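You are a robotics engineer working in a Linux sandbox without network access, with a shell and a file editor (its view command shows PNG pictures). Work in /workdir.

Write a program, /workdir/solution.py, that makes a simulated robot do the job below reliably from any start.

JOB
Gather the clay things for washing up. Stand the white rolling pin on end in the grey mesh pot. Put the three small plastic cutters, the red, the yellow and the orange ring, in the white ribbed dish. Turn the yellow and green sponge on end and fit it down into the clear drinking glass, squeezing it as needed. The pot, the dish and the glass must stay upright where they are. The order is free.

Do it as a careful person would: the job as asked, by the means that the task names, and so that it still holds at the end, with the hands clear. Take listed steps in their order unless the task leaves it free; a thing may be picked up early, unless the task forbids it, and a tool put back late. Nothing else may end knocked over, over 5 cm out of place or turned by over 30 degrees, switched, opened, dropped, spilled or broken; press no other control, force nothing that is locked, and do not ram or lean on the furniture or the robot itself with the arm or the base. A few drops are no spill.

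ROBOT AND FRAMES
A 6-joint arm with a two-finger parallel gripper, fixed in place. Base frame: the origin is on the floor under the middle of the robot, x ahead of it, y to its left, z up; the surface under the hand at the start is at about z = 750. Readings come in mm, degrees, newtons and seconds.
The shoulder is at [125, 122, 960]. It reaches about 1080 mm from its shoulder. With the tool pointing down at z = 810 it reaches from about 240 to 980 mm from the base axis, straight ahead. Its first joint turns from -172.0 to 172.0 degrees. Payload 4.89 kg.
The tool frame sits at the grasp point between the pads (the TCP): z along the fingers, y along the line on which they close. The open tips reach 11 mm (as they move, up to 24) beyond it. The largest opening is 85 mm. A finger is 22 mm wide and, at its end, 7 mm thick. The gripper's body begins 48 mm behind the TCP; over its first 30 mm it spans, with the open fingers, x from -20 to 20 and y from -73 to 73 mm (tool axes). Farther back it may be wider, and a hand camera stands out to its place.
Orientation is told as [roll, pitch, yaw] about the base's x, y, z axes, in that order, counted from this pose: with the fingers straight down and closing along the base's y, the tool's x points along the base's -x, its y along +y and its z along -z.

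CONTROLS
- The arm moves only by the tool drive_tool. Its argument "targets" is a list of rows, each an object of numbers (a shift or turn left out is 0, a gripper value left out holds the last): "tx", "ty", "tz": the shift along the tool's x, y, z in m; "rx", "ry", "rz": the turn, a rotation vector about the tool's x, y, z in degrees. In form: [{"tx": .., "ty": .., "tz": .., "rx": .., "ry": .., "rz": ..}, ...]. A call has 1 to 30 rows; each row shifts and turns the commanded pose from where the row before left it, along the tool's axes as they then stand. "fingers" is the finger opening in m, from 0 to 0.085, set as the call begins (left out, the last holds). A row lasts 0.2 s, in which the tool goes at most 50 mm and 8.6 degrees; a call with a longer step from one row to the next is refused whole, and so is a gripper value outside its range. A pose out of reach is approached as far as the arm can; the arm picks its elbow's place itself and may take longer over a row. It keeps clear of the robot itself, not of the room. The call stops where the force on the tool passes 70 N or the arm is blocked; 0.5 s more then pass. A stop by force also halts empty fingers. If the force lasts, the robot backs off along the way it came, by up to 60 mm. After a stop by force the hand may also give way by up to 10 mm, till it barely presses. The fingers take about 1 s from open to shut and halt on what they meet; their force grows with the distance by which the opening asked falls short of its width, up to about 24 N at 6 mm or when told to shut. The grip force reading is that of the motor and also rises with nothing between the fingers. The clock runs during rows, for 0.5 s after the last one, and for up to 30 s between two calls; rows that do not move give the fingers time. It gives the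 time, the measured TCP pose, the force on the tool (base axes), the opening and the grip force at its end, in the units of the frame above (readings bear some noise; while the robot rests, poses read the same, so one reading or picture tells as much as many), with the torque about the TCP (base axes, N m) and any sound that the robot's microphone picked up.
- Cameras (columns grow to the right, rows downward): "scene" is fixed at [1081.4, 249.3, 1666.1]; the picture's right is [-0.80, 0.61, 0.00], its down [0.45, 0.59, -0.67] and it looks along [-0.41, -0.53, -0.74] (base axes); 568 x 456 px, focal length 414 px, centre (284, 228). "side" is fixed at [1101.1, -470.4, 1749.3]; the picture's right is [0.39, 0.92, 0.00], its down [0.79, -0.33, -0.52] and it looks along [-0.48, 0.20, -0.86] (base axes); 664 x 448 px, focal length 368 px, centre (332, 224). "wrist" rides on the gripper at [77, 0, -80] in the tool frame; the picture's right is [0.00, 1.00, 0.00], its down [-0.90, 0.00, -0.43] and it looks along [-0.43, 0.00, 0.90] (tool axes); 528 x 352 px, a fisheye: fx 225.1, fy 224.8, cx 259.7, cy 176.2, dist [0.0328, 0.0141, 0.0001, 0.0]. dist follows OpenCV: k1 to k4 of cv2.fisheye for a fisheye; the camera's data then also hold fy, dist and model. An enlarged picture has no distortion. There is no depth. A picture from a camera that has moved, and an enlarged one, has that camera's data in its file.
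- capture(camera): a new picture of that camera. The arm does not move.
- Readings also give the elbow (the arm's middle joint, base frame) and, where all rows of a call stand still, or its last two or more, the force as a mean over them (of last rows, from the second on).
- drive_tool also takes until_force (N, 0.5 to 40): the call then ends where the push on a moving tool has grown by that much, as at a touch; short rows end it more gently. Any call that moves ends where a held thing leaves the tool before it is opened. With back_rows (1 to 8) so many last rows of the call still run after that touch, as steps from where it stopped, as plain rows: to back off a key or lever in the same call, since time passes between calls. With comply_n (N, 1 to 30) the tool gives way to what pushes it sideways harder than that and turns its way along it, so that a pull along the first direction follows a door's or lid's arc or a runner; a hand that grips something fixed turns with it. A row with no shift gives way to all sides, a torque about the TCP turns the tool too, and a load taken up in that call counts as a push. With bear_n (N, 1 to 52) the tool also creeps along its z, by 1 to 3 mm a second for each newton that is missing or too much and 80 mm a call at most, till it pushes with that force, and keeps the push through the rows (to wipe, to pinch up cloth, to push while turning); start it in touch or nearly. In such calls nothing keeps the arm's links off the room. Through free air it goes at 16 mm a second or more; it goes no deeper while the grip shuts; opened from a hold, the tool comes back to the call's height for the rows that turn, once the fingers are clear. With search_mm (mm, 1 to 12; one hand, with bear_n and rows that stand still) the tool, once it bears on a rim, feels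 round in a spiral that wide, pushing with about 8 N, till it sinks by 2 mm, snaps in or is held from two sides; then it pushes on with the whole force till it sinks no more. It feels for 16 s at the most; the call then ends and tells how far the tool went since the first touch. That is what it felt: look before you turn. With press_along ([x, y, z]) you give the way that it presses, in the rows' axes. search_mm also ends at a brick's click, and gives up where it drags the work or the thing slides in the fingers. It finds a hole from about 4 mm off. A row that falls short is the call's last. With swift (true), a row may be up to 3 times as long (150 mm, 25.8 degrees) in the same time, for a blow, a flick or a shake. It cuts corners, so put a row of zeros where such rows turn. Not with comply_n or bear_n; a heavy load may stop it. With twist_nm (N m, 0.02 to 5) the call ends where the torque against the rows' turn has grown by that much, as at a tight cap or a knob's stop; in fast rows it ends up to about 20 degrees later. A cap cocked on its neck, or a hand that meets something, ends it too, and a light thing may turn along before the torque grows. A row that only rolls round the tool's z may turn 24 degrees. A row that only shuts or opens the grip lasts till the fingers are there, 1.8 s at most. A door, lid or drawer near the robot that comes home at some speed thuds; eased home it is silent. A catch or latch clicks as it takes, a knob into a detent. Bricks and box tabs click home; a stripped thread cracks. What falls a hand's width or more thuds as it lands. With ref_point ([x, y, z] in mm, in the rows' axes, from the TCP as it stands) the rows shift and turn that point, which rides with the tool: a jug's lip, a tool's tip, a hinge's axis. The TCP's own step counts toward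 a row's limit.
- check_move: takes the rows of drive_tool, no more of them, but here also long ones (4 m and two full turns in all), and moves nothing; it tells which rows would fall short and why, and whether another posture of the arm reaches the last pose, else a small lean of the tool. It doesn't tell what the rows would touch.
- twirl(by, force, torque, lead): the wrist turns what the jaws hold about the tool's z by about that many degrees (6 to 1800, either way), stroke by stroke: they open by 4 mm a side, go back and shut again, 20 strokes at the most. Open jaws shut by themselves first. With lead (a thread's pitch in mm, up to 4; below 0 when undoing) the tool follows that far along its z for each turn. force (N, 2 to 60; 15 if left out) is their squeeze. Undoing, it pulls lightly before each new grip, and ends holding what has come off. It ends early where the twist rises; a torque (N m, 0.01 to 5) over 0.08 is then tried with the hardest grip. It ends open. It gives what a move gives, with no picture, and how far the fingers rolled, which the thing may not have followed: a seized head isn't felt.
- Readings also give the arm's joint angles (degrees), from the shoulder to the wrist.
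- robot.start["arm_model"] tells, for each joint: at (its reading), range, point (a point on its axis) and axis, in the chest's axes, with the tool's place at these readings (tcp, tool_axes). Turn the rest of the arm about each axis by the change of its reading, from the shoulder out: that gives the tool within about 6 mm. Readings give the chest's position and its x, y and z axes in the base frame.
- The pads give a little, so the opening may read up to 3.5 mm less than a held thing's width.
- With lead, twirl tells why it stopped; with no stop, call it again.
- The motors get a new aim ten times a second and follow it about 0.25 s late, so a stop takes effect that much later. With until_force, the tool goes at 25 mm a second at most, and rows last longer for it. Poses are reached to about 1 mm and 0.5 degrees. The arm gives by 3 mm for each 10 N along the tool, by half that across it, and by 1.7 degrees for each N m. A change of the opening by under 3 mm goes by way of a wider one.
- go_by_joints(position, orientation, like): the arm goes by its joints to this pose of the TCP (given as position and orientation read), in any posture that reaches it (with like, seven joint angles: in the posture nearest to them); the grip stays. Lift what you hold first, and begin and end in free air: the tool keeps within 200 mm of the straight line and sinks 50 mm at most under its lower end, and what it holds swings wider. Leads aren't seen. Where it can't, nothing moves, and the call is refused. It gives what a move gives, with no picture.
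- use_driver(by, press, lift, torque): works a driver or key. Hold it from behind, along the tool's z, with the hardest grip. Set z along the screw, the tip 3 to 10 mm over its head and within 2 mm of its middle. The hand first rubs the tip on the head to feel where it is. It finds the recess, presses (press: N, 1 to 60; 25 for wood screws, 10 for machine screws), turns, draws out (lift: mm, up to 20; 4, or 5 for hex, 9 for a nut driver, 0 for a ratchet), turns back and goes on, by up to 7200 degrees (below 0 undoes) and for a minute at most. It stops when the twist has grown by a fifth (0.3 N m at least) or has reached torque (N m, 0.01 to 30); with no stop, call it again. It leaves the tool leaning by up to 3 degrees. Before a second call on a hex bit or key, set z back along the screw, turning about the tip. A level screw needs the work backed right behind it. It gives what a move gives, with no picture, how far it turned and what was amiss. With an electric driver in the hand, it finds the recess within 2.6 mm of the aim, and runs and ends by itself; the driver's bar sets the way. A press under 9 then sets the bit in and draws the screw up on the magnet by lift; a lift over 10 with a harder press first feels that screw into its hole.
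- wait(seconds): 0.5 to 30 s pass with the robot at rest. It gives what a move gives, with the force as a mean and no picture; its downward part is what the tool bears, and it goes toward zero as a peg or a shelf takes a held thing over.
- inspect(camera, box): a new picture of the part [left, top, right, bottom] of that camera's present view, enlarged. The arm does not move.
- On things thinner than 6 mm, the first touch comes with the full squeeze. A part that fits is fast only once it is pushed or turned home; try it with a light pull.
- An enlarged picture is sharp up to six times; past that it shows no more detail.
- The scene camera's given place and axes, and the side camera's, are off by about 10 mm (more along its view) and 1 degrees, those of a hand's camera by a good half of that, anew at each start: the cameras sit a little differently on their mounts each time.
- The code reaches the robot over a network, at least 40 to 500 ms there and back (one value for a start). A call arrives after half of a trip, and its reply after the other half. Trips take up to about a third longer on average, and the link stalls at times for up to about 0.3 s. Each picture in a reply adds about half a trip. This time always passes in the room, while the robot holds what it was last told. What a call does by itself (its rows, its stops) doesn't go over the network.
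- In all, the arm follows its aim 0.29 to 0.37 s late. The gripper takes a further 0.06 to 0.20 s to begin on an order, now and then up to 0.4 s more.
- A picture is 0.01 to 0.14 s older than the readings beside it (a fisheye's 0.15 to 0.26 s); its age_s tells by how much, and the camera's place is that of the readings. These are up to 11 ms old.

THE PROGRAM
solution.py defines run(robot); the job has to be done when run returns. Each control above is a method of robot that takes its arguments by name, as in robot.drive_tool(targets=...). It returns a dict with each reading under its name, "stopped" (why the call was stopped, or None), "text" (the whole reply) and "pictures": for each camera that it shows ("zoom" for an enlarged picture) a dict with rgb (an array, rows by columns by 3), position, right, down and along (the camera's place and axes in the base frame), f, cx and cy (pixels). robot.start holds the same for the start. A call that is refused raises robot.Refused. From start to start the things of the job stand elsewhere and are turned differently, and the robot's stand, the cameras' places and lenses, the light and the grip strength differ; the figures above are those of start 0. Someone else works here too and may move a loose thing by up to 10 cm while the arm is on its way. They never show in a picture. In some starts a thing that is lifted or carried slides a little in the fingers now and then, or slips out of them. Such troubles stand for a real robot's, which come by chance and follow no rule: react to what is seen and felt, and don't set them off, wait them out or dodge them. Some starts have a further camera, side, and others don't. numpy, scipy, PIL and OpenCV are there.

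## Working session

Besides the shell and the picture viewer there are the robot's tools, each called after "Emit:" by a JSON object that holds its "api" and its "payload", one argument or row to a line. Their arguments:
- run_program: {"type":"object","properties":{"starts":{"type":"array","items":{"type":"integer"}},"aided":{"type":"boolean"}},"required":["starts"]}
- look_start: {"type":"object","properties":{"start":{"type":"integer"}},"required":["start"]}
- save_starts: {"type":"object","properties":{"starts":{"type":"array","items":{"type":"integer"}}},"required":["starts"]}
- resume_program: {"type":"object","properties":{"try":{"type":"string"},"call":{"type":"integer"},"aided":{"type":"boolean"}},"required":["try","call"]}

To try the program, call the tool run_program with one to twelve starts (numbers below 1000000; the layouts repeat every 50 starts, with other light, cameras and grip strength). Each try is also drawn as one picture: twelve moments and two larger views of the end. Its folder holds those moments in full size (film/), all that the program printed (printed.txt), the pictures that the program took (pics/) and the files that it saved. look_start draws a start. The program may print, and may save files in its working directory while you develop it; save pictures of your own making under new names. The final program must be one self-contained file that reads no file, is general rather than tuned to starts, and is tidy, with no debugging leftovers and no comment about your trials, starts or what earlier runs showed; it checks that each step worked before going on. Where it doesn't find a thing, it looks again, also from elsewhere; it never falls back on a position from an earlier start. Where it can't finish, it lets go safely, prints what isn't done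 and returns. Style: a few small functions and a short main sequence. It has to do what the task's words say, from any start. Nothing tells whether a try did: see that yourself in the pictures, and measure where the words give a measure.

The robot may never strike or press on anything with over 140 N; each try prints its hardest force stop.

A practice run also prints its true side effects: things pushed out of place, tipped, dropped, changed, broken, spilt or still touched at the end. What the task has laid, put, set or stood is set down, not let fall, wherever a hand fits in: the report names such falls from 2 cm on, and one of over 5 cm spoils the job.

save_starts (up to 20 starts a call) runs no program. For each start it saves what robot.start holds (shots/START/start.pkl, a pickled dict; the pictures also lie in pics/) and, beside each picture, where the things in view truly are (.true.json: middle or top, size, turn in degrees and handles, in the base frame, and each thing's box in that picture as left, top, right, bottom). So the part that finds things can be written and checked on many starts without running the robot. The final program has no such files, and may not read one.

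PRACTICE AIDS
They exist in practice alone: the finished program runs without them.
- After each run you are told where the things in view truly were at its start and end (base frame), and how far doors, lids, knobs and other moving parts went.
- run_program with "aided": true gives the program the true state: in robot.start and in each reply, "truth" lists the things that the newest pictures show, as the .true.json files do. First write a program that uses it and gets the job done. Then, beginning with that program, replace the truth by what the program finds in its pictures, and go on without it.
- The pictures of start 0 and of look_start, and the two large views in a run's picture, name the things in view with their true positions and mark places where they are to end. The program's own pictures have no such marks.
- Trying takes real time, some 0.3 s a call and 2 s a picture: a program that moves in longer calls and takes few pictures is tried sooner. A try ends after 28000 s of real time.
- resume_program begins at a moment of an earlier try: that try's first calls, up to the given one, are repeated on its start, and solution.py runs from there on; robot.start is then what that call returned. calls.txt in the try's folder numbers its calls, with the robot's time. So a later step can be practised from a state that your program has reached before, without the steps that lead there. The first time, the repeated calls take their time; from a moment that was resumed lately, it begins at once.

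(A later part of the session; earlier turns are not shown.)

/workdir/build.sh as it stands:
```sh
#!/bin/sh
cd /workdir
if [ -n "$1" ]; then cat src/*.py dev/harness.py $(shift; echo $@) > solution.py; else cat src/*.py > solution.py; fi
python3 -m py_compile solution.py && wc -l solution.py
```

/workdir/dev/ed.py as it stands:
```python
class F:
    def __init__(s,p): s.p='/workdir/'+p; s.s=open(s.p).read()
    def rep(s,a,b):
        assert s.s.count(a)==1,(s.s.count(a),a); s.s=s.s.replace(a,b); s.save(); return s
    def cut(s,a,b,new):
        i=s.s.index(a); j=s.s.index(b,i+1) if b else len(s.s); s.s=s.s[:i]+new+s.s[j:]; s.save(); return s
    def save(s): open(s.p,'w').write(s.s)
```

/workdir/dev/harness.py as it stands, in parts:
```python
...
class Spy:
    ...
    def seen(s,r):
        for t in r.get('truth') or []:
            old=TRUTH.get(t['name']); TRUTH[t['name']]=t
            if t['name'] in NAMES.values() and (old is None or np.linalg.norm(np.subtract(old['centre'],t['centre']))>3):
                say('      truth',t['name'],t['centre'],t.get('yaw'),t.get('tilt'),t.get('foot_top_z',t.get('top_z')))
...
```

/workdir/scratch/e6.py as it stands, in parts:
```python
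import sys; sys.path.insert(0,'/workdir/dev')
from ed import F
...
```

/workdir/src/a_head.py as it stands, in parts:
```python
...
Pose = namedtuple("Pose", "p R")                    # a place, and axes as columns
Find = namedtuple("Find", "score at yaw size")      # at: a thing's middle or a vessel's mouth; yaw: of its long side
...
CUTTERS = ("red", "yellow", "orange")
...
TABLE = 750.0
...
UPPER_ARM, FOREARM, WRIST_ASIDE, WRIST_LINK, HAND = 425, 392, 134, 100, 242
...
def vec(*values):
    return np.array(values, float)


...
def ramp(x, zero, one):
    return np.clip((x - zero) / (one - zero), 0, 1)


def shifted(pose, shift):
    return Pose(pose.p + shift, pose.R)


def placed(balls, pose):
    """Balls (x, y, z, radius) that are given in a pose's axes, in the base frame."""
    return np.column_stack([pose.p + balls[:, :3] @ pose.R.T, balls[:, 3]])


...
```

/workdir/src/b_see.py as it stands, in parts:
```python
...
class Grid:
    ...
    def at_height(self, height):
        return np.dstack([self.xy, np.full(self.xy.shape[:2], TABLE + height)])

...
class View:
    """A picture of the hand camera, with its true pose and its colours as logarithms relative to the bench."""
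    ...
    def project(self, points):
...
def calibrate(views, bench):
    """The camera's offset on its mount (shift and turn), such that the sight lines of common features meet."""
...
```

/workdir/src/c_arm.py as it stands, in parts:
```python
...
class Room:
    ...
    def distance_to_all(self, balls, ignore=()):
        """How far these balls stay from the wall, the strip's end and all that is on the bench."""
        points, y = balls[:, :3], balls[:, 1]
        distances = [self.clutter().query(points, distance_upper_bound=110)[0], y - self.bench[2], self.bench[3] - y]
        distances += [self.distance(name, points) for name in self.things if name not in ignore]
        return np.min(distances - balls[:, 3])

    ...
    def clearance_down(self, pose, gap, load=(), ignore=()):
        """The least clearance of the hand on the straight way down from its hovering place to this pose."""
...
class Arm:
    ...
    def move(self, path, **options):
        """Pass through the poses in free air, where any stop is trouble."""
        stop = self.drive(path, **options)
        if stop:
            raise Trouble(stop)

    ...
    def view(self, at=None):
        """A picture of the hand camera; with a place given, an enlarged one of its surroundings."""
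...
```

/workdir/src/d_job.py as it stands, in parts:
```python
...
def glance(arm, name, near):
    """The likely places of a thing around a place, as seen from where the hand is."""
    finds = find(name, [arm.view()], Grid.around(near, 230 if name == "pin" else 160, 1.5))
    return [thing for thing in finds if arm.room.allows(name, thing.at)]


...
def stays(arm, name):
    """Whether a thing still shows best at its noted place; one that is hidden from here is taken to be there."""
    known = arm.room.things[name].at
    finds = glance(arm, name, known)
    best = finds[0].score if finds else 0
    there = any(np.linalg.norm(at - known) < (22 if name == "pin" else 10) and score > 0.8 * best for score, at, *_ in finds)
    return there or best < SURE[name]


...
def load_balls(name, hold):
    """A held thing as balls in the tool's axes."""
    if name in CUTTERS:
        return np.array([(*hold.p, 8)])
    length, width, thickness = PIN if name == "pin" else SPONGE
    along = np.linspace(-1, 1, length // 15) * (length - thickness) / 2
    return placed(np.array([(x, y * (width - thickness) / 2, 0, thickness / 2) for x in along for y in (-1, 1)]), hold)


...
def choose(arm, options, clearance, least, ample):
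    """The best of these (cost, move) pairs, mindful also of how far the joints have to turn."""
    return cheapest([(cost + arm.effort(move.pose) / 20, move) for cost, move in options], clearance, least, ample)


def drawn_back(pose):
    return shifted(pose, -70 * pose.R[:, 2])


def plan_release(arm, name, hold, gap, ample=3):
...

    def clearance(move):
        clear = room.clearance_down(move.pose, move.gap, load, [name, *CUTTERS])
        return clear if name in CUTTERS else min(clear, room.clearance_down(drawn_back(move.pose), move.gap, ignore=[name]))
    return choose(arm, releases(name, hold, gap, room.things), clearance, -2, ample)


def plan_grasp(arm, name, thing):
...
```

View /workdir/runs/026_start77/film.png

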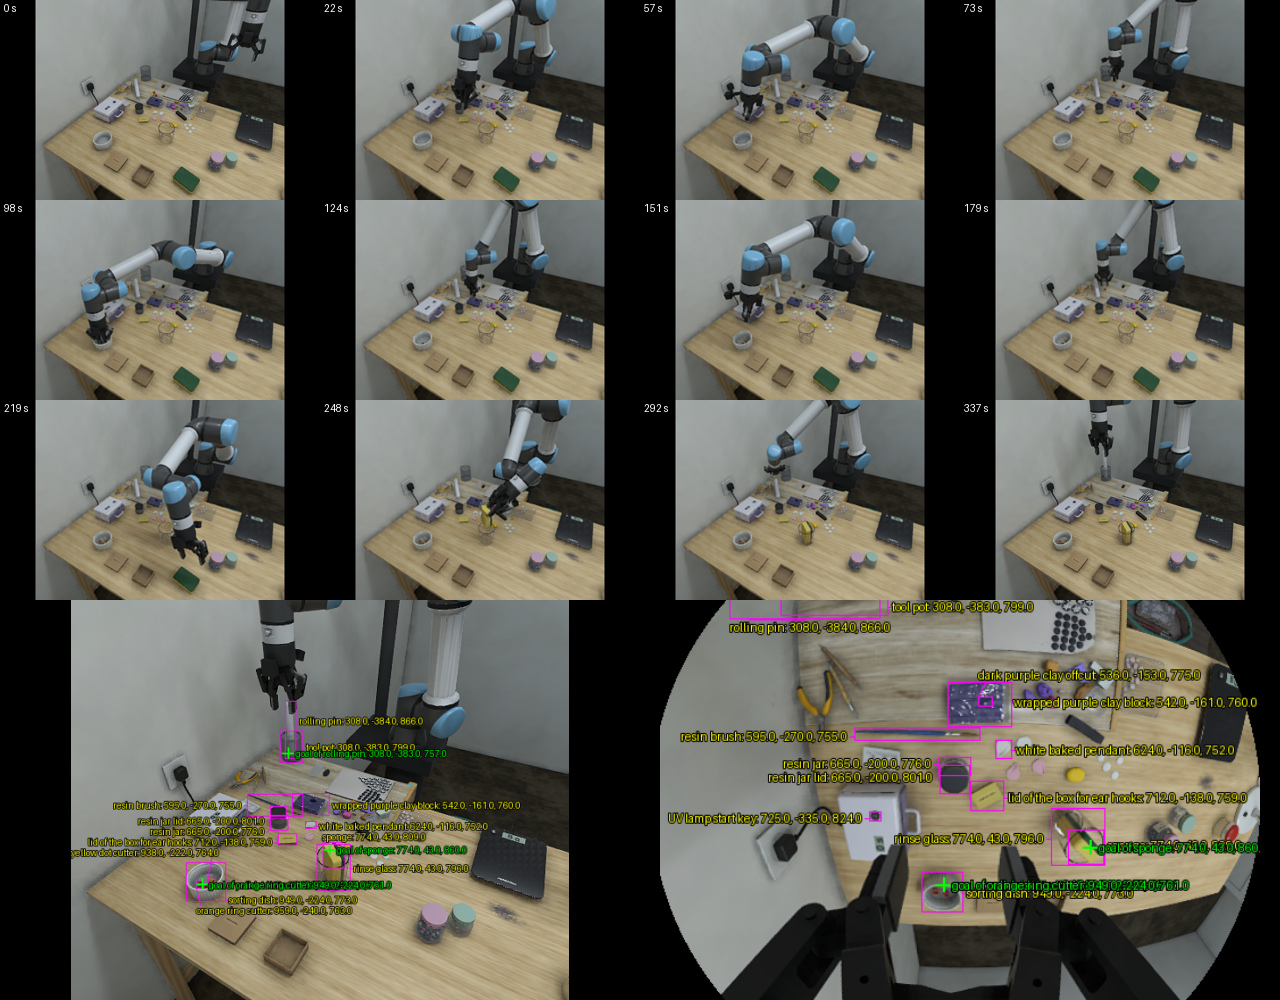

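```bash
cd /workdir && python3 tools/scan.py 023; for s in 72 77; do echo == $s; awk '/plan_release orange/{f=1} f{print} /showing orange/{if(f)exit}' runs/026_start$s/log.txt | cut -c1-220; done; grep "plan_release \(red\|yellow\|orange\)" runs/026_*/log.txt | cut -c1-200
```

```text
023_start56 di0.80 gl0.63 po0.43 re0.89 ye0.97 or0.76 sp0.85 pi0.81 | di:-0(0N); di:6(1N); po:-2(1N)
023_start57 di0.80 gl0.73 po0.41 re0.77 ye0.97 or0.74 sp0.86 pi0.84 | di:2(1N); di:1(1N); di:12(1N); po:4(1N)
023_start58 di0.79 gl0.76 po0.30 re0.71 ye0.97 or0.77 sp0.88 pi0.82 | di:1(0N); di:1(0N); po:3(0N)
023_start60 di0.80 gl0.74 po0.45 re0.69 ye0.97 or0.79 sp0.87 pi0.83 | di:-0(1N); di:6(1N); po:-2(0N)
023_start61 di0.79 gl0.79 po0.39 re0.91 ye0.97 or0.79 sp0.87 pi0.84 | di:-0(1N); di:2(1N); di:12(1N); po:4(1N)
023_start63 di0.80 gl0.71 po0.43 re0.72 ye0.97 or0.86 sp0.92 pi0.80 | di:-0(2N); di:-4(1N); di:13(2N); po:5(1N)
023_start66 di0.81 gl0.69 po0.41 re0.73 ye0.97 or0.80 sp0.89 pi0.84 | di:2(1N); di:12(1N); di:-4(0N); sponge [ 6.8 -0.1 -2.1] ax [-0.89 -0.01 -0.46]; po:2(1N)
023_start67 di0.79 gl0.67 po0.38 re0.69 ye0.97 or0.84 sp0.89 pi0.79 | di:2(1N); di:12(2N); plan_drag = [38.6 10.4  0. ]; po:-0(0N)
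== 72
  >> plan_release orange = [Pose([ 914.1 -236.5  784. ] z[ 0.12  0.07 -0.99] x[-0.86 -0.5  -0.14]) 22 Pose([-0.2 -0.  19.9] z[-0.99  0.   -0.1 ] x[-0.1  -0.    0.99])] 
81 t169.8 cpu1.3 rows25  [914.0, -237.5, 906.9] [0, -8, 30] F [0.7, -0.3, 0.5] gap 17.3 42.6   
      truth orange ring cutter [915.0, -237.0, 884.0] -12.0 14 [877.0, 892.0]
82 capture {'camera': 'wrist'} cpu0.0
  >> glance dish = [Find(0.74 [ 903.5 -241.5  796. ] y0 None) Find(0.27 [ 972.5 -192.   796. ] y0 None) Find(0.25 [ 849.5 -402.   796. ] y0 None)] 
  >> stays dish = True 
83 t174.8 cpu0.2 rows13 {'until_force': 5} [915.0, -236.2, 809.5] [0, -8, 30] F [0.6, -0.2, 0.0] gap 17.3 43.1   
      truth orange ring cutter [916.0, -236.0, 787.0] -12.0 14 [780.0, 795.0]
      inhand red dot cutter [ 21.3 -16.6 -21.6] 
      inhand yellow dot cutter [ 21.4  15.7 -21.5] 
      inhand orange ring cutter [ 2.3 -0.4 -2.5] 
84 capture {'camera': 'wrist'} cpu0.0
  >> glance dish = [Find(0.61 [ 903.5 -241.5  796. ] y0 None) Find(0.24 [ 840.5 -370.5  796. ] y0 None) Find(0.23 [ 779.  -259.5  796. ] y0 None)] 
  >> stays dish = True 
  >> line_up dish = [Pose([ 914.1 -236.5  784. ] z[ 0.12  0.07 -0.99] x[-0.86 -0.5  -0.14]) 22 Pose([-0.2 -0.  19.9] z[-0.99  0.   -0.1 ] x[-0.1  -0.    0.99])] 
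85 t177.0 cpu0.2 rows8 {'until_force': 2.5} [915.1, -236.3, 796.1] [0, -8, 30] F [-0.4, 0.7, 1.1] gap 17.3 43.0 stopped in row 6: the force on the tool changed by as much as was aske  
      truth orange ring cutter [916.0, -236.0, 774.0] -12.0 14 [766.0, 781.0]
      inhand red dot cutter [  8.3 -16.4 -18.4] 
      inhand yellow dot cutter [  8.3  15.9 -18.3] 
      inhand orange ring cutter [ 1.9 -0.2 -2.5] 
  >> lower = 12.15 
  >> is_held orange = True 
86 t178.1 cpu0.0 rows1 {'fingers': 0.022} [915.1, -236.3, 796.2] [0, -8, 30] F [1.0, 0.2, 0.0] gap 22.1 0.0   
      truth orange ring cutter [919.0, -235.0, 763.0] -6.0 0 [758.0, 767.0]
      inhand red dot cutter [  7.3 -17.2 -18.7] 
      inhand yellow dot cutter [  8.4  15.9 -18.3] 
      inhand orange ring cutter [13.4 -0.8 -2.1] 
87 t180.5 cpu0.0 rows8  [913.9, -234.5, 904.1] [0, -8, 30] F [-0.1, -0.3, 0.5] gap 22.1 0.0   
88 t184.3 cpu0.3 rows14  [905.6, -188.0, 942.4] [0, 15, 90] F [0.5, -0.1, 0.4] gap 22.1 0.1   
89 capture {'camera': 'wrist'} cpu0.0
  >> glance dish = [Find(0.80 [ 903.5 -241.5  796. ] y0 None) Find(0.26 [1032.5  -82.5  796. ] y0 None) Find(0.24 [ 818.  -400.5  796. ] y0 None)] 
  >> spot dish = True Find(0.80 [ 903.5 -241.5  796. ] y0 None)
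90 capture {'camera': 'wrist'} cpu0.2
91 inspect {'camera': 'wrist', 'box': [207, 79, 317, 189]} cpu0.0
  >> showing orange = 117.77 
== 77
  >> plan_release orange = [Pose([ 954.8 -232.   784.5] z[ 0.14 -0.24 -0.96] x[ 0.48 -0.83  0.28]) 23 Pose([ 0.   0.  19.5] z[-1. -0.  0.] x[0. 0. 1.])] 
94 t191.1 cpu1.2 rows20  [954.8, -231.7, 905.7] [0, 16, 120] F [0.8, -0.4, 0.2] gap 17.6 42.8   
      truth orange ring cutter [957.0, -236.0, 885.0] 35.0 16 [878.0, 892.0]
95 capture {'camera': 'wrist'} cpu0.0
  >> glance dish = [Find(0.69 [ 951.  -225.5  796. ] y0 None) Find(0.22 [1012.5 -134.   796. ] y0 None) Find(0.21 [1102.5 -147.5  796. ] y0 None)] 
  >> stays dish = True 
96 t195.9 cpu0.2 rows12 {'until_force': 5} [955.1, -230.1, 810.9] [0, 16, 120] F [0.5, -0.5, -0.3] gap 17.6 42.7   
      truth orange ring cutter [958.0, -235.0, 790.0] 35.0 16 [783.0, 798.0]
      inhand red dot cutter [ 23.2 -13.8  21.1] 
      inhand yellow dot cutter [21.1 10.8 28.1] 
      inhand orange ring cutter [ 2.2 -0.   0.4] 
97 capture {'camera': 'wrist'} cpu0.0
  >> glance dish = [Find(0.52 [ 951.  -225.5  796. ] y0 None) Find(0.27 [1008.  -147.5  796. ] y0 None) Find(0.24 [1104.  -213.5  796. ] y0 None)] 
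  >> stays dish = True 
  >> line_up dish = [Pose([ 954.8 -232.   784.5] z[ 0.14 -0.24 -0.96] x[ 0.48 -0.83  0.28]) 23 Pose([ 0.   0.  19.5] z[-1. -0.  0.] x[0. 0. 1.])] 
98 t198.0 cpu0.2 rows8 {'until_force': 2.5} [955.0, -231.4, 797.2] [0, 16, 120] F [-0.5, -1.0, 0.8] gap 17.6 42.8 stopped in row 6: the force on the tool changed by as much as was aske  
      truth orange ring cutter [958.0, -236.0, 777.0] 35.0 16 [769.0, 784.0]
      inhand yellow dot cutter [ 7.7 10.1 25.2] 
      inhand orange ring cutter [ 1.4 -0.3  0.4] 
  >> lower = 12.69 
  >> is_held orange = True 
99 t199.3 cpu0.0 rows1 {'fingers': 0.023} [954.1, -232.0, 797.0] [0, 16, 120] F [0.1, 0.2, -0.5] gap 23.2 0.0   
      truth orange ring cutter [959.0, -240.0, 763.0] 39.0 0 [758.0, 767.0]
      inhand yellow dot cutter [ 7.5  9.  25.3] 
      inhand orange ring cutter [15.8 -0.2  0.5] 
100 t201.7 cpu0.0 rows8  [954.9, -231.1, 904.8] [0, 16, 120] F [-0.6, 0.3, 0.8] gap 23.2 0.0   
101 t203.5 cpu0.3 rows4  [924.9, -177.2, 943.2] [0, 15, 120] F [0.0, 0.6, -0.3] gap 23.2 0.1   
102 capture {'camera': 'wrist'} cpu0.0
  >> glance dish = [Find(0.81 [ 949.5 -224.   796. ] y0 None) Find(0.23 [ 813.  -246.5  796. ] y0 None) Find(0.23 [1098.  -83.  796.] y0 None)] 
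  >> spot dish = True Find(0.81 [ 949.5 -224.   796. ] y0 None)
103 capture {'camera': 'wrist'} cpu0.2
104 inspect {'camera': 'wrist', 'box': [206, 86, 316, 196]} cpu0.0
  >> showing orange = 122.87 
runs/026_start50/log.txt:  >> plan_release red = [Pose([ 998.5 -326.7  784.7] z[ 0.34 -0.2  -0.92] x[-0.8   0.46 -0.39]) 18 Pose([ 0.   0.  19.5] z[-1.  0.  0.] x[0. 0. 1.])] 
runs/026_start50/log.txt:  >> plan_release yellow = [Pose([ 972.9 -324.5  796.7] z[ 0.39 -0.   -0.92] x[0.92 0.   0.39]) 18 Pose([ 0.   0.  19.5] z[-1.  0.  0.] x[0. 0. 1.])] 
runs/026_start50/log.txt:  >> plan_release orange = [Pose([ 998.9 -324.   784.7] z[ 0.39 -0.   -0.92] x[-0.92 -0.   -0.39]) 22 Pose([ 0.   0.  19.5] z[-1. -0.  0.] x[0. 0. 1.])] 
runs/026_start71/log.txt:  >> plan_release red = [Pose([ 976.3 -231.   784.5] z[ 0.14 -0.24 -0.96] x[ 0.48 -0.83  0.28]) 18 Pose([ 0.   0.  19.5] z[-1.  0.  0.] x[0. 0. 1.])] 
runs/026_start71/log.txt:  >> plan_release yellow = [Pose([ 957.4 -215.1  790. ] z[ 0.12 -0.07 -0.99] x[-0.86  0.5  -0.14]) 18 Pose([ 0.   0.  19.5] z[-1.  0.  0.] x[0. 0. 1.])] 
runs/026_start71/log.txt:  >> plan_release orange = [Pose([ 979.  -218.2  784.5] z[ 0.24  0.14 -0.96] x[0.83 0.48 0.28]) 22 Pose([ 0.   0.  19.5] z[-1.  0.  0.] x[0. 0. 1.])] 
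runs/026_start72/log.txt:  >> plan_release red = [Pose([ 909.  -251.1  784. ] z[ 0.07 -0.12 -0.99] x[ 0.5  -0.86  0.14]) 18 Pose([ 0.2  0.  19.9] z[-0.99  0.    0.1 ] x[0.1  0.   0.99])] 
runs/026_start72/log.txt:  >> plan_release yellow = [Pose([ 898.4 -232.7  784. ] z[-0.07  0.12 -0.99] x[-0.5   0.86  0.14]) 18 Pose([ 0.   0.  19.5] z[-1.  0.  0.] x[0. 0. 1.])] 
runs/026_start72/log.txt:  >> plan_release orange = [Pose([ 914.1 -236.5  784. ] z[ 0.12  0.07 -0.99] x[-0.86 -0.5  -0.14]) 22 Pose([-0.2 -0.  19.9] z[-0.99  0.   -0.1 ] x[-0.1  -0.    0.99])] 
runs/026_start74/log.txt:  >> plan_release red = [Pose([1032.     4.4  784.7] z[ 0.34 -0.2  -0.92] x[ 0.8  -0.46  0.39]) 18 Pose([ 0.9  0.  20.6] z[-0.98  0.    0.21] x[0.21 0.   0.98])] 
runs/026_start74/log.txt:  >> plan_release yellow = [Pose([1009.6    7.5  790.5] z[ 0.28 -0.   -0.96] x[-0.96 -0.   -0.28]) 18 Pose([ 0.   0.  19.5] z[-1.  0.  0.] x[0. 0. 1.])] 
runs/026_start74/log.txt:  >> plan_release orange = [Pose([1034.     9.7  784.7] z[ 0.34  0.2  -0.92] x[-0.8  -0.46 -0.39]) 22 Pose([ 0.   0.  19.5] z[-1. -0.  0.] x[0. 0. 1.])] 
runs/026_start76/log.txt:  >> plan_release red = [Pose([ 934.1 -306.8  784. ] z[ 0.07 -0.12 -0.99] x[ 0.5  -0.86  0.14]) 18 Pose([ 0.   0.  19.5] z[-1.  0.  0.] x[0. 0. 1.])] 
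runs/026_start76/log.txt:  >> plan_release yellow = [Pose([ 915.4 -288.6  790. ] z[ 0.12 -0.07 -0.99] x[-0.86  0.5  -0.14]) 18 Pose([ 0.   0.  19.5] z[-1.  0.  0.] x[0. 0. 1.])] 
runs/026_start76/log.txt:  >> plan_release orange = [Pose([ 937.  -291.7  784.5] z[ 0.24  0.14 -0.96] x[-0.83 -0.48 -0.28]) 23 Pose([ 0.   0.  19.5] z[-1.  0.  0.] x[0. 0. 1.])] 
runs/026_start77/log.txt:  >> plan_release red = [Pose([ 959.3 -218.4  784. ] z[ 0.12  0.07 -0.99] x[-0.86 -0.5  -0.14]) 18 Pose([ 0.   0.  19.5] z[-1.  0.  0.] x[0. 0. 1.])] 
runs/026_start77/log.txt:  >> plan_release yellow = [Pose([ 934.3 -223.5  790. ] z[ 0.14 -0.   -0.99] x[-0.99 -0.   -0.14]) 18 Pose([ 0.   0.  19.5] z[-1.  0.  0.] x[0. 0. 1.])] 
runs/026_start77/log.txt:  >> plan_release orange = [Pose([ 954.8 -232.   784.5] z[ 0.14 -0.24 -0.96] x[ 0.48 -0.83  0.28]) 23 Pose([ 0.   0.  19.5] z[-1. -0.  0.] x[0. 0. 1.])] 
```

```bash
cd /workdir && cat tools/slides.py; python3 tools/slides.py 022 023 026 | cut -c1-250; ls runs | sed 's/_start/ /' | awk '{a[$1]=a[$1]" "$2} END{for(k in a) print k,a[k]}' | sort
```

```text
import re,glob,sys,numpy as np
np.set_printoptions(suppress=True,precision=1)
for f in sorted(sum([glob.glob(f'/workdir/runs/{a}_*/log.txt') for a in sys.argv[1:]],[])):
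    S={}; gap=None; held=None
    for l in open(f):
        m=re.match(r'\d+ t([\d.]+).* gap ([\d.]+) ([\d.]+)',l)
        if m: t,gap,ff=map(float,m.groups())
        m=re.match(r'  >> is_held (\w+) = True',l)
        m=re.match(r'\s+inhand (sponge|rolling pin) \[(.*?)\] (.*)',l)
        if m and gap<40 and ff>3:
            S.setdefault(m[1],[]).append((np.array(m[2].split(),float),m[3],ff))
    for n,v in S.items():
        d=np.array([x[0] for x in v]); j=np.linalg.norm(np.diff(d,axis=0),axis=1)
        if j.max()>2.5: print(f.split('/')[3],n,v[0][2],[(x[0].tolist(),x[1][:22]) for x in v])
023_start57 rolling pin 38.7 [([0.7, -0.3, 0.5], 'elev 0 vs 0'), ([1.1, 0.0, 1.4], 'elev 76 vs 90'), ([3.7, 0.0, -0.4], 'elev 76 vs 90'), ([3.6, -0.3, -0.7], 'elev 76 vs 90')]
003  0
004  0
005  5
006  13
007  13
008  14
009  1 12 15 2 25 27 28 3 5 8
010  27 5
011  14
012  14
013  14
014  14
015  14 2 5
016  2
017  1 12 14 15 2 28
018  0
019  1 12 15 2 28 3
020  12 23 25 28 4 9
021  12 23 28 54 55 9
022  23 4 62 78 9
023  56 57 58 60 61 63 66 67
024  68 69 70
025  3
026  50 71 72 74 76 77
```

```bash
cd /workdir && ./build.sh && (python3 -m pyflakes solution.py 2>&1 | head; python3 -m pycodestyle --max-line-length=130 solution.py 2>&1 | head); awk '{ if (length($0)>120) c++; if (length($0)>130) d++ } END {print c, d}' solution.py; awk 'length($0)>120 {print FILENAME":"FNR": "length($0)": "$0}' src/*.py; python3 - <<'EOF'
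import ast,re
s=open('/workdir/solution.py').read(); t=ast.parse(s)
names=[n.name for n in ast.walk(t) if isinstance(n,(ast.FunctionDef,ast.ClassDef))]+[x.id for n in t.body if isinstance(n,ast.Assign) for y in n.targets for x in ast.walk(y) if isinstance(x,ast.Name)]
print(len(names),[n for n in names if len(re.findall(r'\b'+n+r'\b',s))<2])
for f in ast.walk(t):
    if isinstance(f,ast.FunctionDef):
        used={x.id for x in ast.walk(f) if isinstance(x,ast.Name)}
        un=[a.arg for a in f.args.args if a.arg not in used and a.arg!='self']
        if un: print(f.name,un)
print(sorted([(f.end_lineno-f.lineno+1,f.name) for f in ast.walk(t) if isinstance(f,ast.FunctionDef)])[-8:])
EOF
```

```text
983 solution.py
python3.13: No module named pyflakes
python3.13: No module named pycodestyle
19 1
src/a_head.py:29: 121: SURE = {"dish": 0.45, "glass": 0.45, "pot": 0.25, "pin": 0.55, "sponge": 0.45, "red": 0.3, "yellow": 0.45, "orange": 0.3}
src/a_head.py:43: 123: MOST_FOLDED = 185                                   # shoulder plus elbow, beyond which the forearm nears the robot's stand
src/a_head.py:120: 123:     centres = [*np.linspace(elbow, end, 7), end - 20 * left, end + 60 * left, wrist - 20 * link, wrist + WRIST_LINK * link]
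src/b_see.py:69: 124:         return ndimage.map_coordinates(np.where(self.free, image, np.nan), self.project(points)[::-1], order=1, cval=np.nan)
src/b_see.py:78: 127:                  "grey": lambda: (ramp(abs(r), 0.13, 0.07), ramp(abs(b - 0.04), 0.2, 0.12), ramp(abs(light + 0.6), 0.8, 0.55)),
src/b_see.py:188: 126:     return [Find(score[cell], vec(*at, TABLE + size[2] / 2), yaws[best[cell]], size) for at, cell in grid.peaks(score, 2, 80)]
src/c_arm.py:13: 127:         layers = [Grid(self.bench + (10 + 0.7 * height) * vec(1, -1, 1, 0), 3).at_height(height) for height in range(3, 80, 5)]
src/c_arm.py:63: 126:         return min(self.distance_to_all(np.vstack([placed(balls, pose), arm]), ignore), np.min(arm[:, 2] - arm[:, 3]) - TABLE)
src/c_arm.py:94: 128:     """The robot, its commanded pose, what it holds (by name, and as balls in the tool's axes), and its camera's calibration."""
src/c_arm.py:140: 121:         """Creep along a straight line until the push grows by this force; tells how far from its end the tool stayed."""
src/c_arm.py:197: 124:         """Aim the camera at a place, slanted this much from straight down if it can be; bearing is the side it rides on."""
src/d_job.py:15: 129:     arm.mount = calibrate([View(view.picture, view.hand, np.zeros(6), arm.cast) for view in views], (250, 1200, *room.bench[2:]))
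src/d_job.py:32: 123:     """Look at a thing from straight above, following it if it is not where expected; notes it and tells if it was seen."""
src/d_job.py:63: 125:     there = any(np.linalg.norm(at - known) < (22 if name == "pin" else 10) and score > 0.8 * best for score, at, *_ in finds)
src/d_job.py:147: 124:         return clear if name in CUTTERS else min(clear, room.clearance_down(drawn_back(move.pose), move.gap, ignore=[name]))
src/d_job.py:156: 132:         tried = sum(np.linalg.norm(move.pose.p - p) < 8 and np.trace(move.pose.R.T @ axes) > 2.98 for (p, axes), _, _ in arm.grasps)
src/d_job.py:157: 121:         clear = min(ample, arm.room.clearance_down(move.pose, move.gap, load_balls(name, move.hold), [name])) - 4 * tried
src/d_job.py:170: 126:     return choose(arm, options, lambda move: min(arm.room.clearance_down(shifted(move.pose, part), 0, ignore=["sponge", name])
src/d_job.py:198: 122:     """Come down to this height over the planned move, and start afresh whenever the named thing is seen to have moved."""
139 []
[(15, 'grasps'), (15, 'plan_drag'), (15, 'travel'), (17, 'find_cutter'), (17, 'releases'), (20, 'pick'), (20, 'survey'), (28, 'calibrate')]
```

```bash
cd /workdir && cat > scratch/e7.py <<'EOF'
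import sys; sys.path.insert(0,'/workdir/dev')
from ed import F
a=F('src/a_head.py')
a.rep('''SURE = {"dish": 0.45, "glass": 0.45, "pot": 0.25, "pin": 0.55, "sponge": 0.45, "red": 0.3, "yellow": 0.45, "orange": 0.3}
''','''
# the score from which a thing counts as seen
SURE = {"dish": 0.45, "glass": 0.45, "pot": 0.25, "pin": 0.55, "sponge": 0.45,
        "red": 0.3, "yellow": 0.45, "orange": 0.3}
''')
a.rep("# shoulder plus elbow, beyond which the forearm nears the robot's stand","# shoulder plus elbow; beyond it the forearm nears the stand")
a.rep('''    centres = [*np.linspace(elbow, end, 7), end - 20 * left, end + 60 * left, wrist - 20 * link, wrist + WRIST_LINK * link]
    pose = Pose(wrist + WRIST_LINK * link + HAND * z, np''','''    flange = wrist + WRIST_LINK * link
    centres = [*np.linspace(elbow, end, 7), end - 20 * left, end + 60 * left, wrist - 20 * link, flange]
    pose = Pose(flange + HAND * z, np''')
b=F('src/b_see.py')
b.rep('''        return ndimage.map_coordinates(np.where(self.free, image, np.nan), self.project(points)[::-1], order=1, cval=np.nan)
''','''        columns, rows = self.project(points)
        return ndimage.map_coordinates(np.where(self.free, image, np.nan), (rows, columns), order=1, cval=np.nan)
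''')
b.rep('''ramp(abs(b - 0.04), 0.2, 0.12), ramp(abs(light''','''ramp(abs(b - 0.04), 0.2, 0.12),
                                  ramp(abs(light''')
b.rep('''    return [Find(score[cell], vec(*at, TABLE + size[2] / 2), yaws[best[cell]], size) for at''','''    return [Find(score[cell], vec(*at, TABLE + size[2] / 2), yaws[best[cell]], size)
            for at''')
c=F('src/c_arm.py')
c.rep(".at_height(height) for height in range(3, 80, 5)]",".at_height(height)\n                  for height in range(3, 80, 5)]")
c.rep('''        return min(self.distance_to_all(np.vstack([placed(balls, pose), arm]), ignore), np.min(arm[:, 2] - arm[:, 3]) - TABLE)
''','''        over_bench = np.min(arm[:, 2] - arm[:, 3]) - TABLE
        return min(over_bench, self.distance_to_all(np.vstack([placed(balls, pose), arm]), ignore))
''')
c.rep("what it holds (by name, and as balls in the tool's axes), and its camera's calibration.","what it holds (also as balls in the tool's axes), and its camera's calibration.")
c.rep("Creep along a straight line until the push grows by this force; tells how far from its end the tool stayed.","Creep along a line until the push grows by this force; tells how far from its end the tool stayed.")
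c.rep("Aim the camera at a place, slanted this much from straight down if it can be; bearing is the side it rides on.","Aim the camera at a place, slanted this much if it can be; bearing is the side of the hand it rides on.")
d=F('src/d_job.py')
d.rep('''    arm.mount = calibrate([View(view.picture, view.hand, np.zeros(6), arm.cast) for view in views], (250, 1200, *room.bench[2:]))
''','''    plain = [View(view.picture, view.hand, np.zeros(6), arm.cast) for view in views]
    arm.mount = calibrate(plain, (250, 1200, *room.bench[2:]))
''')
d.rep("Look at a thing from straight above, following it if it is not where expected; notes it and tells if it was seen.","Look at a thing from above, following it if it is not where expected; notes it and tells if it was seen.")
d.rep('''    known = arm.room.things[name].at
    finds = glance(arm, name, known)
''','''    known, leeway = arm.room.things[name].at, 22 if name == "pin" else 10
    finds = glance(arm, name, known)
''')
d.rep('''< (22 if name == "pin" else 10) and''','''< leeway and''')
d.rep('''        return clear if name in CUTTERS else min(clear, room.clearance_down(drawn_back(move.pose), move.gap, ignore=[name]))
''','''        if name in CUTTERS:
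            return clear
        return min(clear, room.clearance_down(drawn_back(move.pose), move.gap, ignore=[name]))
''')
d.rep('''        tried = sum(np.linalg.norm(move.pose.p - p) < 8 and np.trace(move.pose.R.T @ axes) > 2.98 for (p, axes), _, _ in arm.grasps)
        clear = min(ample, arm.room.clearance_down(move.pose, move.gap, load_balls(name, move.hold), [name])) - 4 * tried
''','''        tried = sum(np.linalg.norm(move.pose.p - old.pose.p) < 8 and np.trace(move.pose.R.T @ old.pose.R) > 2.98
                    for old in arm.grasps)
        clear = arm.room.clearance_down(move.pose, move.gap, load_balls(name, move.hold), [name])
        clear = min(ample, clear) - 4 * tried
''')
d.rep('''    return choose(arm, options, lambda move: min(arm.room.clearance_down(shifted(move.pose, part), 0, ignore=["sponge", name])
                                                 for part in np.linspace(0, shift, 4)), 0, 12)
''','''
    def clearance(move):
        poses = [shifted(move.pose, part) for part in np.linspace(0, shift, 4)]
        return min(arm.room.clearance_down(pose, 0, ignore=["sponge", name]) for pose in poses)
    return choose(arm, options, clearance, 0, 12)
''')
d.rep("Come down to this height over the planned move, and start afresh whenever the named thing is seen to have moved.","Come down to this height over the planned move; start afresh when the named thing is seen to have moved.")
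EOF
python3 scratch/e7.py && ./build.sh && awk 'length($0)>120 {print FILENAME":"FNR": "length($0)": "$0}' src/*.py; sed -n 1,50p src/a_head.py
```

```text
1000 solution.py
"""Gather the clay things for washing up.

The hand camera surveys the bench and is calibrated from that survey. Each thing is then looked at from
close by, gripped in a pose that keeps the arm clear of the room, set down by touch, and looked at again.
Lengths are in mm and angles in degrees, in the base frame unless the tool's axes are named.
"""
import functools
import itertools
from collections import namedtuple

import cv2
import numpy as np
from scipy import ndimage
from scipy.optimize import least_squares
from scipy.spatial import cKDTree
from scipy.spatial.transform import Rotation

Pose = namedtuple("Pose", "p R")                    # a place, and axes as columns
Find = namedtuple("Find", "score at yaw size")      # at: a thing's middle or a vessel's mouth; yaw: of its long side
Move = namedtuple("Move", "pose gap hold")          # a grasp or a release; hold: the thing's pose in the tool's axes
Vessel = namedtuple("Vessel", "radius height wall floor circles")   # circles: radius, height, +1 if lighter outward

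GOALS = {"red": "dish", "yellow": "dish", "orange": "dish", "sponge": "glass", "pin": "pot"}
CUTTERS = ("red", "yellow", "orange")
PIN, SPONGE = (225, 28, 28), (90, 60, 32)
VESSELS = {"dish": Vessel(45, 46, 8.5, 8, ((45.5, 46, -1), (40, 46, 1), (36.5, 40, 1))),
           "glass": Vessel(40, 92, 3, 12, ((40.5, 92, 1), (36.5, 92, -1), (28, 4, 1), (24, 4, -1))),
           "pot": Vessel(40, 98, 3, 4, ((41, 96, 1), (38.5, 10, 1), (33.5, 8, -1)))}

# the score from which a thing counts as seen
SURE = {"dish": 0.45, "glass": 0.45, "pot": 0.25, "pin": 0.55, "sponge": 0.45,
        "red": 0.3, "yellow": 0.45, "orange": 0.3}

# x, distance from the wall, bearing and slant of each survey view; the calibration needs slants that differ
SURVEY = ((520, 720, 90, 0), (900, 760, 120, 30), (700, 450, 150, 0), (950, 480, 180, 30),
          (930, 200, 210, 0), (680, 170, 240, 0), (400, 130, 270, 0), (420, 400, 240, 0))

TABLE = 750.0
CLUTTER = 105                                       # nothing on the bench is taller than this
WALL_GAP = 7                                        # from the dark line at the bench's edge to the wall
WORK_WIDTH = 1050                                   # the arm keeps this near to the wall on its right
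UP = np.array([0.0, 0.0, 1.0])
SHOULDER = np.array([60.0, 0.0, 960.0])
UPPER_ARM, FOREARM, WRIST_ASIDE, WRIST_LINK, HAND = 425, 392, 134, 100, 242
JOINT_RANGES = np.array([(-103, 103), (-85, 105), (12, 158), (-55, 265), (15, 143), (-170, 170)])
MOST_FOLDED = 185                                   # shoulder plus elbow; beyond it the forearm nears the stand
CAMERA = np.array([77.0, 0.0, -80.0])               # in the tool's axes, as is the line of sight past the fingers
SIGHT = np.array([-0.259, 0.0, 0.966])
OPEN = 85
```

```bash
cd /workdir && ./build.sh dev && cp solution.py scratch/dev_027.py
```

```text
1071 solution.py
```

Emit:
{"api": "run_program", "payload": {
  "starts": [79,51,52,65,55,75],
  "aided": true
}}

```text
start 79: the program ran to its end; ended at 329 s after 137 calls; force stops 0; side effects: none; picture: runs/027_start79/film.png
truly, at the start (base frame, mm): rolling pin middle [519.0, -409.0, 764.0], turned 41.0 degrees; tool pot middle [359.0, -427.0, 799.0], turned 86.0 degrees; red dot cutter middle [524.0, -243.0, 756.0], turned -90.0 degrees; sorting dish middle [925.0, -146.0, 773.0], turned 22.0 degrees; yellow dot cutter middle [531.0, -266.0, 756.0], turned -105.0 degrees; orange ring cutter middle [376.0, -339.0, 755.0], turned -127.0 degrees; sponge middle [785.0, 95.0, 766.0]; rinse glass middle [887.0, 143.0, 796.0], turned 58.0 degrees; clear bead tray middle [526.0, 111.0, 753.0], turned -90.0 degrees; large white clay bead middle [530.0, 84.0, 753.0], turned -90.0 degrees; pink clay bead middle [518.0, 95.0, 753.0], turned 30.0 degrees; baked white round middle [681.0, 86.0, 751.0], turned -90.0 degrees; cream clay bead middle [517.0, 81.0, 753.0], turned -10.0 degrees; baked white round middle [666.0, 62.0,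 751.0], turned -90.0 degrees; pink clay bead middle [504.0, 91.0, 753.0], turned -80.0 degrees; cream clay bead middle [493.0, 100.0, 753.0], turned -40.0 degrees
truly, at the end (base frame, mm): rolling pin middle [363.0, -428.0, 866.0], turned 38.0 degrees; tool pot middle [359.0, -427.0, 799.0], turned 86.0 degrees; red dot cutter middle [939.0, -156.0, 764.0], turned -30.0 degrees; sorting dish middle [925.0, -146.0, 773.0], turned 22.0 degrees; yellow dot cutter middle [919.0, -132.0, 764.0], turned -146.0 degrees; orange ring cutter middle [906.0, -153.0, 763.0], turned -6.0 degrees; sponge middle [887.0, 143.0, 809.0]; rinse glass middle [887.0, 143.0, 796.0], turned 58.0 degrees; resin jar lid middle [715.0, -250.0, 801.0], turned -98.0 degrees; dark purple clay offcut middle [586.0, -203.0, 775.0]; wrapped purple clay block middle [592.0, -211.0, 760.0], turned -86.0 degrees; resin jar middle [715.0, -250.0, 776.0], turned -98.0 degrees; oblong lilac clay lump middle [580.0, -123.0, 756.0]; white baked pendant middle [674.0, -166.0, 752.0], turned -110.0 degrees; crumpled violet clay lump middle [564.0, -98.0, 758.0]; pink clay lump middle [583.0, -82.0, 759.0]
truly, parts that move: dial turns from 0 (shut) to 355 (open) degrees: 0 at the start, 0 to 0 on the way, 0 at the end; UV lamp start key slides from 0 (shut) to 2 (open) mm: -0 at the start, -0 to -0 on the way, -0 at the end; UV lamp drawer slides from 0 (shut) to 85 (open) mm: 0 at the start, 0 to 0 on the way, 0 at the end; pliers handle turns from 0 (shut) to 14 (open) degrees: -0 at the start, -0 to -0 on the way, -0 at the end

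start 51: the program ran to its end; ended at 399 s after 139 calls; force stops 0; side effects: none; picture: runs/027_start51/film.png
truly, at the start (base frame, mm): rolling pin middle [569.0, -459.0, 764.0], turned 41.0 degrees; tool pot middle [410.0, -449.0, 799.0], turned -161.0 degrees; red dot cutter middle [574.0, -293.0, 756.0], turned -90.0 degrees; sorting dish middle [995.0, -110.0, 773.0], turned 169.0 degrees; yellow dot cutter middle [581.0, -316.0, 756.0], turned -105.0 degrees; orange ring cutter middle [415.0, -532.0, 755.0], turned 124.0 degrees; sponge middle [904.0, 47.0, 766.0]; rinse glass middle [984.0, -267.0, 796.0], turned 163.0 degrees; ochre clay lump middle [571.0, -139.0, 758.0]; tan clay lump middle [607.0, -76.0, 757.0]; large white clay block middle [577.0, -32.0, 762.0]; pink clay lump middle [633.0, -132.0, 759.0]; purple clay slab middle [576.0, -88.0, 755.0]; crumpled violet clay lump middle [614.0, -148.0, 758.0]; plain black clay disc middle [533.0, -103.0, 758.0]; plain black clay disc middle [533.0, -119.0, 758.0]
truly, at the end (base frame, mm): rolling pin middle [409.0, -449.0, 866.0], turned 66.0 degrees; tool pot middle [410.0, -449.0, 799.0], turned -161.0 degrees; red dot cutter middle [1009.0, -118.0, 764.0], turned -30.0 degrees; sorting dish middle [995.0, -110.0, 773.0], turned 169.0 degrees; yellow dot cutter middle [983.0, -110.0, 764.0], turned -85.0 degrees; orange ring cutter middle [1006.0, -97.0, 763.0], turned -128.0 degrees; sponge middle [984.0, -267.0, 810.0]; rinse glass middle [984.0, -267.0, 796.0], turned 163.0 degrees; dark purple clay offcut middle [636.0, -253.0, 775.0]; crumpled violet clay lump middle [614.0, -148.0, 758.0]; oblong lilac clay lump middle [630.0, -173.0, 756.0]; white clay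 offcut middle [590.0, -192.0, 754.0]; ochre clay lump middle [571.0, -139.0, 758.0]; wrapped purple clay block middle [642.0, -261.0, 760.0], turned -86.0 degrees; pink clay lump middle [633.0, -132.0, 759.0]; resin jar lid middle [765.0, -300.0, 801.0], turned -98.0 degrees
truly, parts that move: dial turns from 0 (shut) to 355 (open) degrees: 0 at the start, 0 to 0 on the way, 0 at the end; UV lamp start key slides from 0 (shut) to 2 (open) mm: -0 at the start, -0 to -0 on the way, -0 at the end; UV lamp drawer slides from 0 (shut) to 85 (open) mm: 0 at the start, 0 to 0 on the way, 0 at the end; pliers handle turns from 0 (shut) to 14 (open) degrees: -0 at the start, -0 to -0 on the way, -0 at the end

start 52: the program ran to its end; ended at 374 s after 144 calls; force stops 0; side effects: none; picture: runs/027_start52/film.png
truly, at the start (base frame, mm): rolling pin middle [569.0, -409.0, 764.0], turned 41.0 degrees; tool pot middle [430.0, -410.0, 799.0], turned -90.0 degrees; sorting dish middle [930.0, -240.0, 773.0], turned 40.0 degrees; orange ring cutter middle [447.0, -476.0, 755.0], turned -122.0 degrees; sponge middle [1004.0, -37.0, 766.0]; rinse glass middle [889.0, 61.0, 796.0], turned 110.0 degrees; oval steel scraper middle [445.0, -301.0, 752.0], turned 8.0 degrees; black clay patty middle [446.0, -257.0, 753.0]; dark purple clay offcut middle [636.0, -203.0, 775.0]; ball stylus middle [570.0, -453.0, 755.0], turned 41.0 degrees; daisy charm middle [421.0, -129.0, 758.0], turned -90.0 degrees
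truly, at the end (base frame, mm): rolling pin middle [432.0, -411.0, 866.0], turned -105.0 degrees; tool pot middle [430.0, -410.0, 799.0], turned -90.0 degrees; red dot cutter middle [940.0, -256.0, 764.0], turned -60.0 degrees; sorting dish middle [930.0, -240.0, 773.0], turned 40.0 degrees; yellow dot cutter middle [939.0, -227.0, 764.0], turned -27.0 degrees; orange ring cutter middle [918.0, -240.0, 763.0], turned -17.0 degrees; sponge middle [889.0, 61.0, 809.0]; rinse glass middle [889.0, 61.0, 796.0], turned 110.0 degrees; dark purple clay offcut middle [636.0, -203.0, 775.0]; resin jar lid middle [765.0, -250.0, 801.0], turned -98.0 degrees; wrapped purple clay block middle [642.0, -211.0, 760.0], turned -86.0 degrees; oblong lilac clay lump middle [630.0, -123.0, 756.0]; crumpled violet clay lump middle [614.0, -98.0, 758.0]; white clay strip middle [587.0, -113.0, 752.0]; ochre clay lump middle [571.0, -89.0, 758.0]; pink clay lump middle [633.0, -82.0, 759.0]
truly, parts that move: dial turns from 0 (shut) to 355 (open) degrees: 0 at the start, 0 to 0 on the way, 0 at the end; UV lamp start key slides from 0 (shut) to 2 (open) mm: -0 at the start, -0 to -0 on the way, -0 at the end; UV lamp drawer slides from 0 (shut) to 85 (open) mm: 0 at the start, 0 to 0 on the way, 0 at the end; pliers handle turns from 0 (shut) to 14 (open) degrees: -0 at the start, -0 to -0 on the way, -0 at the end

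start 65: the program ran to its end; ended at 426 s after 147 calls; force stops 0; side effects: none; picture: runs/027_start65/film.png
truly, at the start (base frame, mm): rolling pin middle [619.0, -509.0, 764.0], turned 41.0 degrees; tool pot middle [480.0, -510.0, 799.0], turned -90.0 degrees; red dot cutter middle [624.0, -343.0, 756.0], turned -90.0 degrees; sorting dish middle [1037.0, -347.0, 773.0], turned -3.0 degrees; yellow dot cutter middle [630.0, -366.0, 756.0], turned -105.0 degrees; orange ring cutter middle [547.0, -359.0, 755.0], turned -67.0 degrees; sponge middle [1040.0, -7.0, 766.0]; rinse glass middle [997.0, -231.0, 796.0], turned 11.0 degrees; black clay patty middle [496.0, -357.0, 753.0]; dark purple clay offcut middle [686.0, -303.0, 775.0]; daisy charm middle [471.0, -229.0, 758.0], turned -90.0 degrees; two-flower charm middle [482.0, -214.0, 758.0], turned -150.0 degrees; oval steel scraper middle [495.0, -401.0, 752.0], turned 8.0 degrees; baking tile middle [514.0, -211.0, 753.0], turned -90.0 degrees; two-flower charm middle [490.0, -198.0, 758.0], turned -60.0 degrees; daisy charm middle [464.0, -212.0, 758.0], turned -90.0 degrees
truly, at the end (base frame, mm): rolling pin middle [479.0, -510.0, 866.0], turned -61.0 degrees; tool pot middle [480.0, -510.0, 799.0], turned -90.0 degrees; red dot cutter middle [1050.0, -352.0, 764.0], turned 150.0 degrees; sorting dish middle [1037.0, -347.0, 773.0], turned -3.0 degrees; yellow dot cutter middle [1027.0, -341.0, 765.0], turned 147.0 degrees; orange ring cutter middle [1059.0, -358.0, 766.0], turned -123.0 degrees; sponge middle [997.0, -231.0, 810.0]; rinse glass middle [997.0, -231.0, 796.0], turned 11.0 degrees; ochre clay lump middle [621.0, -189.0, 758.0]; plain black clay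 disc middle [570.0, -167.0, 758.0]; plain black clay disc middle [556.0, -166.0, 758.0]; plain black clay disc middle [542.0, -180.0, 758.0]; crumpled violet clay lump middle [664.0, -198.0, 758.0]; plain black clay disc middle [543.0, -165.0, 758.0]; plain black clay disc middle [527.0, -178.0, 758.0]; plain black clay disc middle [561.0, -134.0, 758.0]
truly, parts that move: UV lamp start key slides from 0 (shut) to 2 (open) mm: -0 at the start, -0 to -0 on the way, -0 at the end; UV lamp drawer slides from 0 (shut) to 85 (open) mm: 0 at the start, 0 to 0 on the way, 0 at the end; pliers handle turns from 0 (shut) to 14 (open) degrees: -0 at the start, -0 to -0 on the way, -0 at the end

start 55: the program ran to its end; ended at 317 s after 136 calls; force stops 0; side effects: none; picture: runs/027_start55/film.png
truly, at the start (base frame, mm): rolling pin middle [469.0, -659.0, 764.0], turned 41.0 degrees; tool pot middle [330.0, -660.0, 799.0], turned -90.0 degrees; red dot cutter middle [474.0, -493.0, 756.0], turned -90.0 degrees; sorting dish middle [896.0, -247.0, 773.0], turned 75.0 degrees; yellow dot cutter middle [481.0, -516.0, 756.0], turned -105.0 degrees; orange ring cutter middle [412.0, -543.0, 755.0], turned -78.0 degrees; sponge middle [946.0, -104.0, 766.0]; rinse glass middle [782.0, -210.0, 796.0], turned 10.0 degrees; oval steel scraper middle [345.0, -551.0, 752.0], turned 8.0 degrees; black clay patty middle [346.0, -507.0, 753.0]; daisy charm middle [321.0, -379.0, 758.0], turned -90.0 degrees; daisy charm middle [314.0, -362.0, 758.0], turned -90.0 degrees; two-flower charm middle [332.0, -364.0, 758.0], turned -150.0 degrees; daisy charm middle [305.0, -344.0, 758.0], turned -90.0 degrees; daisy charm middle [322.0, -345.0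, 758.0], turned -90.0 degrees; two-flower charm middle [340.0, -348.0, 758.0], turned -60.0 degrees
truly, at the end (base frame, mm): rolling pin middle [330.0, -658.0, 866.0], turned 79.0 degrees; tool pot middle [330.0, -660.0, 799.0], turned -90.0 degrees; red dot cutter middle [904.0, -260.0, 764.0], turned -60.0 degrees; sorting dish middle [896.0, -247.0, 773.0], turned 75.0 degrees; yellow dot cutter middle [885.0, -241.0, 764.0], turned -116.0 degrees; orange ring cutter middle [912.0, -238.0, 763.0], turned -79.0 degrees; sponge middle [782.0, -210.0, 809.0]; rinse glass middle [782.0, -210.0, 796.0], turned 11.0 degrees; black clay bar middle [576.0, -260.0, 758.0]; baked white round middle [616.0, -188.0, 751.0], turned -90.0 degrees; baked white round middle [628.0, -212.0, 751.0], turned -90.0 degrees; baked white round middle [646.0, -194.0, 751.0], turned -90.0 degrees; baked white round middle [631.0, -164.0, 751.0], turned -90.0 degrees; yellow clay lump middle [666.0, -265.0, 757.0]; baked white round middle [663.0, -169.0, 751.0], turned -90.0 degrees; small clear tub middle [521.0, -245.0, 758.0], turned -125.0 degrees
truly, parts that move: dial turns from 0 (shut) to 355 (open) degrees: 0 at the start, 0 to 0 on the way, 0 at the end; UV lamp start key slides from 0 (shut) to 2 (open) mm: -0 at the start, -0 to -0 on the way, -0 at the end; UV lamp drawer slides from 0 (shut) to 85 (open) mm: 0 at the start, 0 to 0 on the way, 0 at the end; pliers handle turns from 0 (shut) to 14 (open) degrees: -0 at the start, -0 to -0 on the way, -0 at the end

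start 75: the program ran to its end; ended at 333 s after 137 calls; force stops 0; side effects: none; picture: runs/027_start75/film.png
truly, at the start (base frame, mm): rolling pin middle [569.0, -459.0, 764.0], turned 41.0 degrees; tool pot middle [430.0, -460.0, 799.0], turned -90.0 degrees; red dot cutter middle [574.0, -293.0, 756.0], turned -90.0 degrees; sorting dish middle [984.0, -251.0, 773.0], turned -52.0 degrees; yellow dot cutter middle [581.0, -316.0, 756.0], turned -105.0 degrees; orange ring cutter middle [381.0, -295.0, 755.0], turned 6.0 degrees; sponge middle [1013.0, 209.0, 766.0]; rinse glass middle [1004.0, 54.0, 796.0], turned -84.0 degrees; large white clay block middle [577.0, -32.0, 762.0]; small white clay block middle [561.0, -53.0, 756.0]; tan clay lump middle [607.0, -76.0, 757.0]; small clear tub middle [621.0, -45.0, 758.0], turned -125.0 degrees; purple clay slab middle [576.0, -88.0, 755.0]; plain black clay disc middle [493.0, -98.0, 758.0]; plain black clay disc middle [506.0, -116.0, 758.0]; plain black clay disc middle [479.0, -99.0, 758.0]
truly, at the end (base frame, mm): rolling pin middle [431.0, -460.0, 866.0], turned 162.0 degrees; tool pot middle [430.0, -460.0, 799.0], turned -90.0 degrees; red dot cutter middle [1001.0, -251.0, 764.0], turned 179.0 degrees; sorting dish middle [984.0, -251.0, 773.0], turned -52.0 degrees; yellow dot cutter middle [970.0, -251.0, 765.0], turned -179.0 degrees; orange ring cutter middle [993.0, -278.0, 763.0], turned 3.0 degrees; sponge middle [1004.0, 54.0, 810.0]; rinse glass middle [1004.0, 54.0, 796.0], turned -84.0 degrees; dark purple clay offcut middle [636.0, -253.0, 775.0]; oblong lilac clay lump middle [630.0, -172.0, 756.0]; crumpled violet clay lump middle [614.0, -148.0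, 758.0]; wrapped purple clay block middle [642.0, -261.0, 760.0], turned -86.0 degrees; ochre clay lump middle [571.0, -139.0, 758.0]; pink clay lump middle [633.0, -132.0, 759.0]; resin jar lid middle [765.0, -300.0, 801.0], turned -98.0 degrees; plain black clay disc middle [534.0, -134.0, 758.0]
truly, parts that move: dial turns from 0 (shut) to 355 (open) degrees: 0 at the start, 0 to 0 on the way, 0 at the end; UV lamp start key slides from 0 (shut) to 2 (open) mm: -0 at the start, -0 to -0 on the way, -0 at the end; UV lamp drawer slides from 0 (shut) to 85 (open) mm: 0 at the start, 0 to 0 on the way, 0 at the end; pliers handle turns from 0 (shut) to 14 (open) degrees: -0 at the start, -0 to -0 on the way, -0 at the end
```

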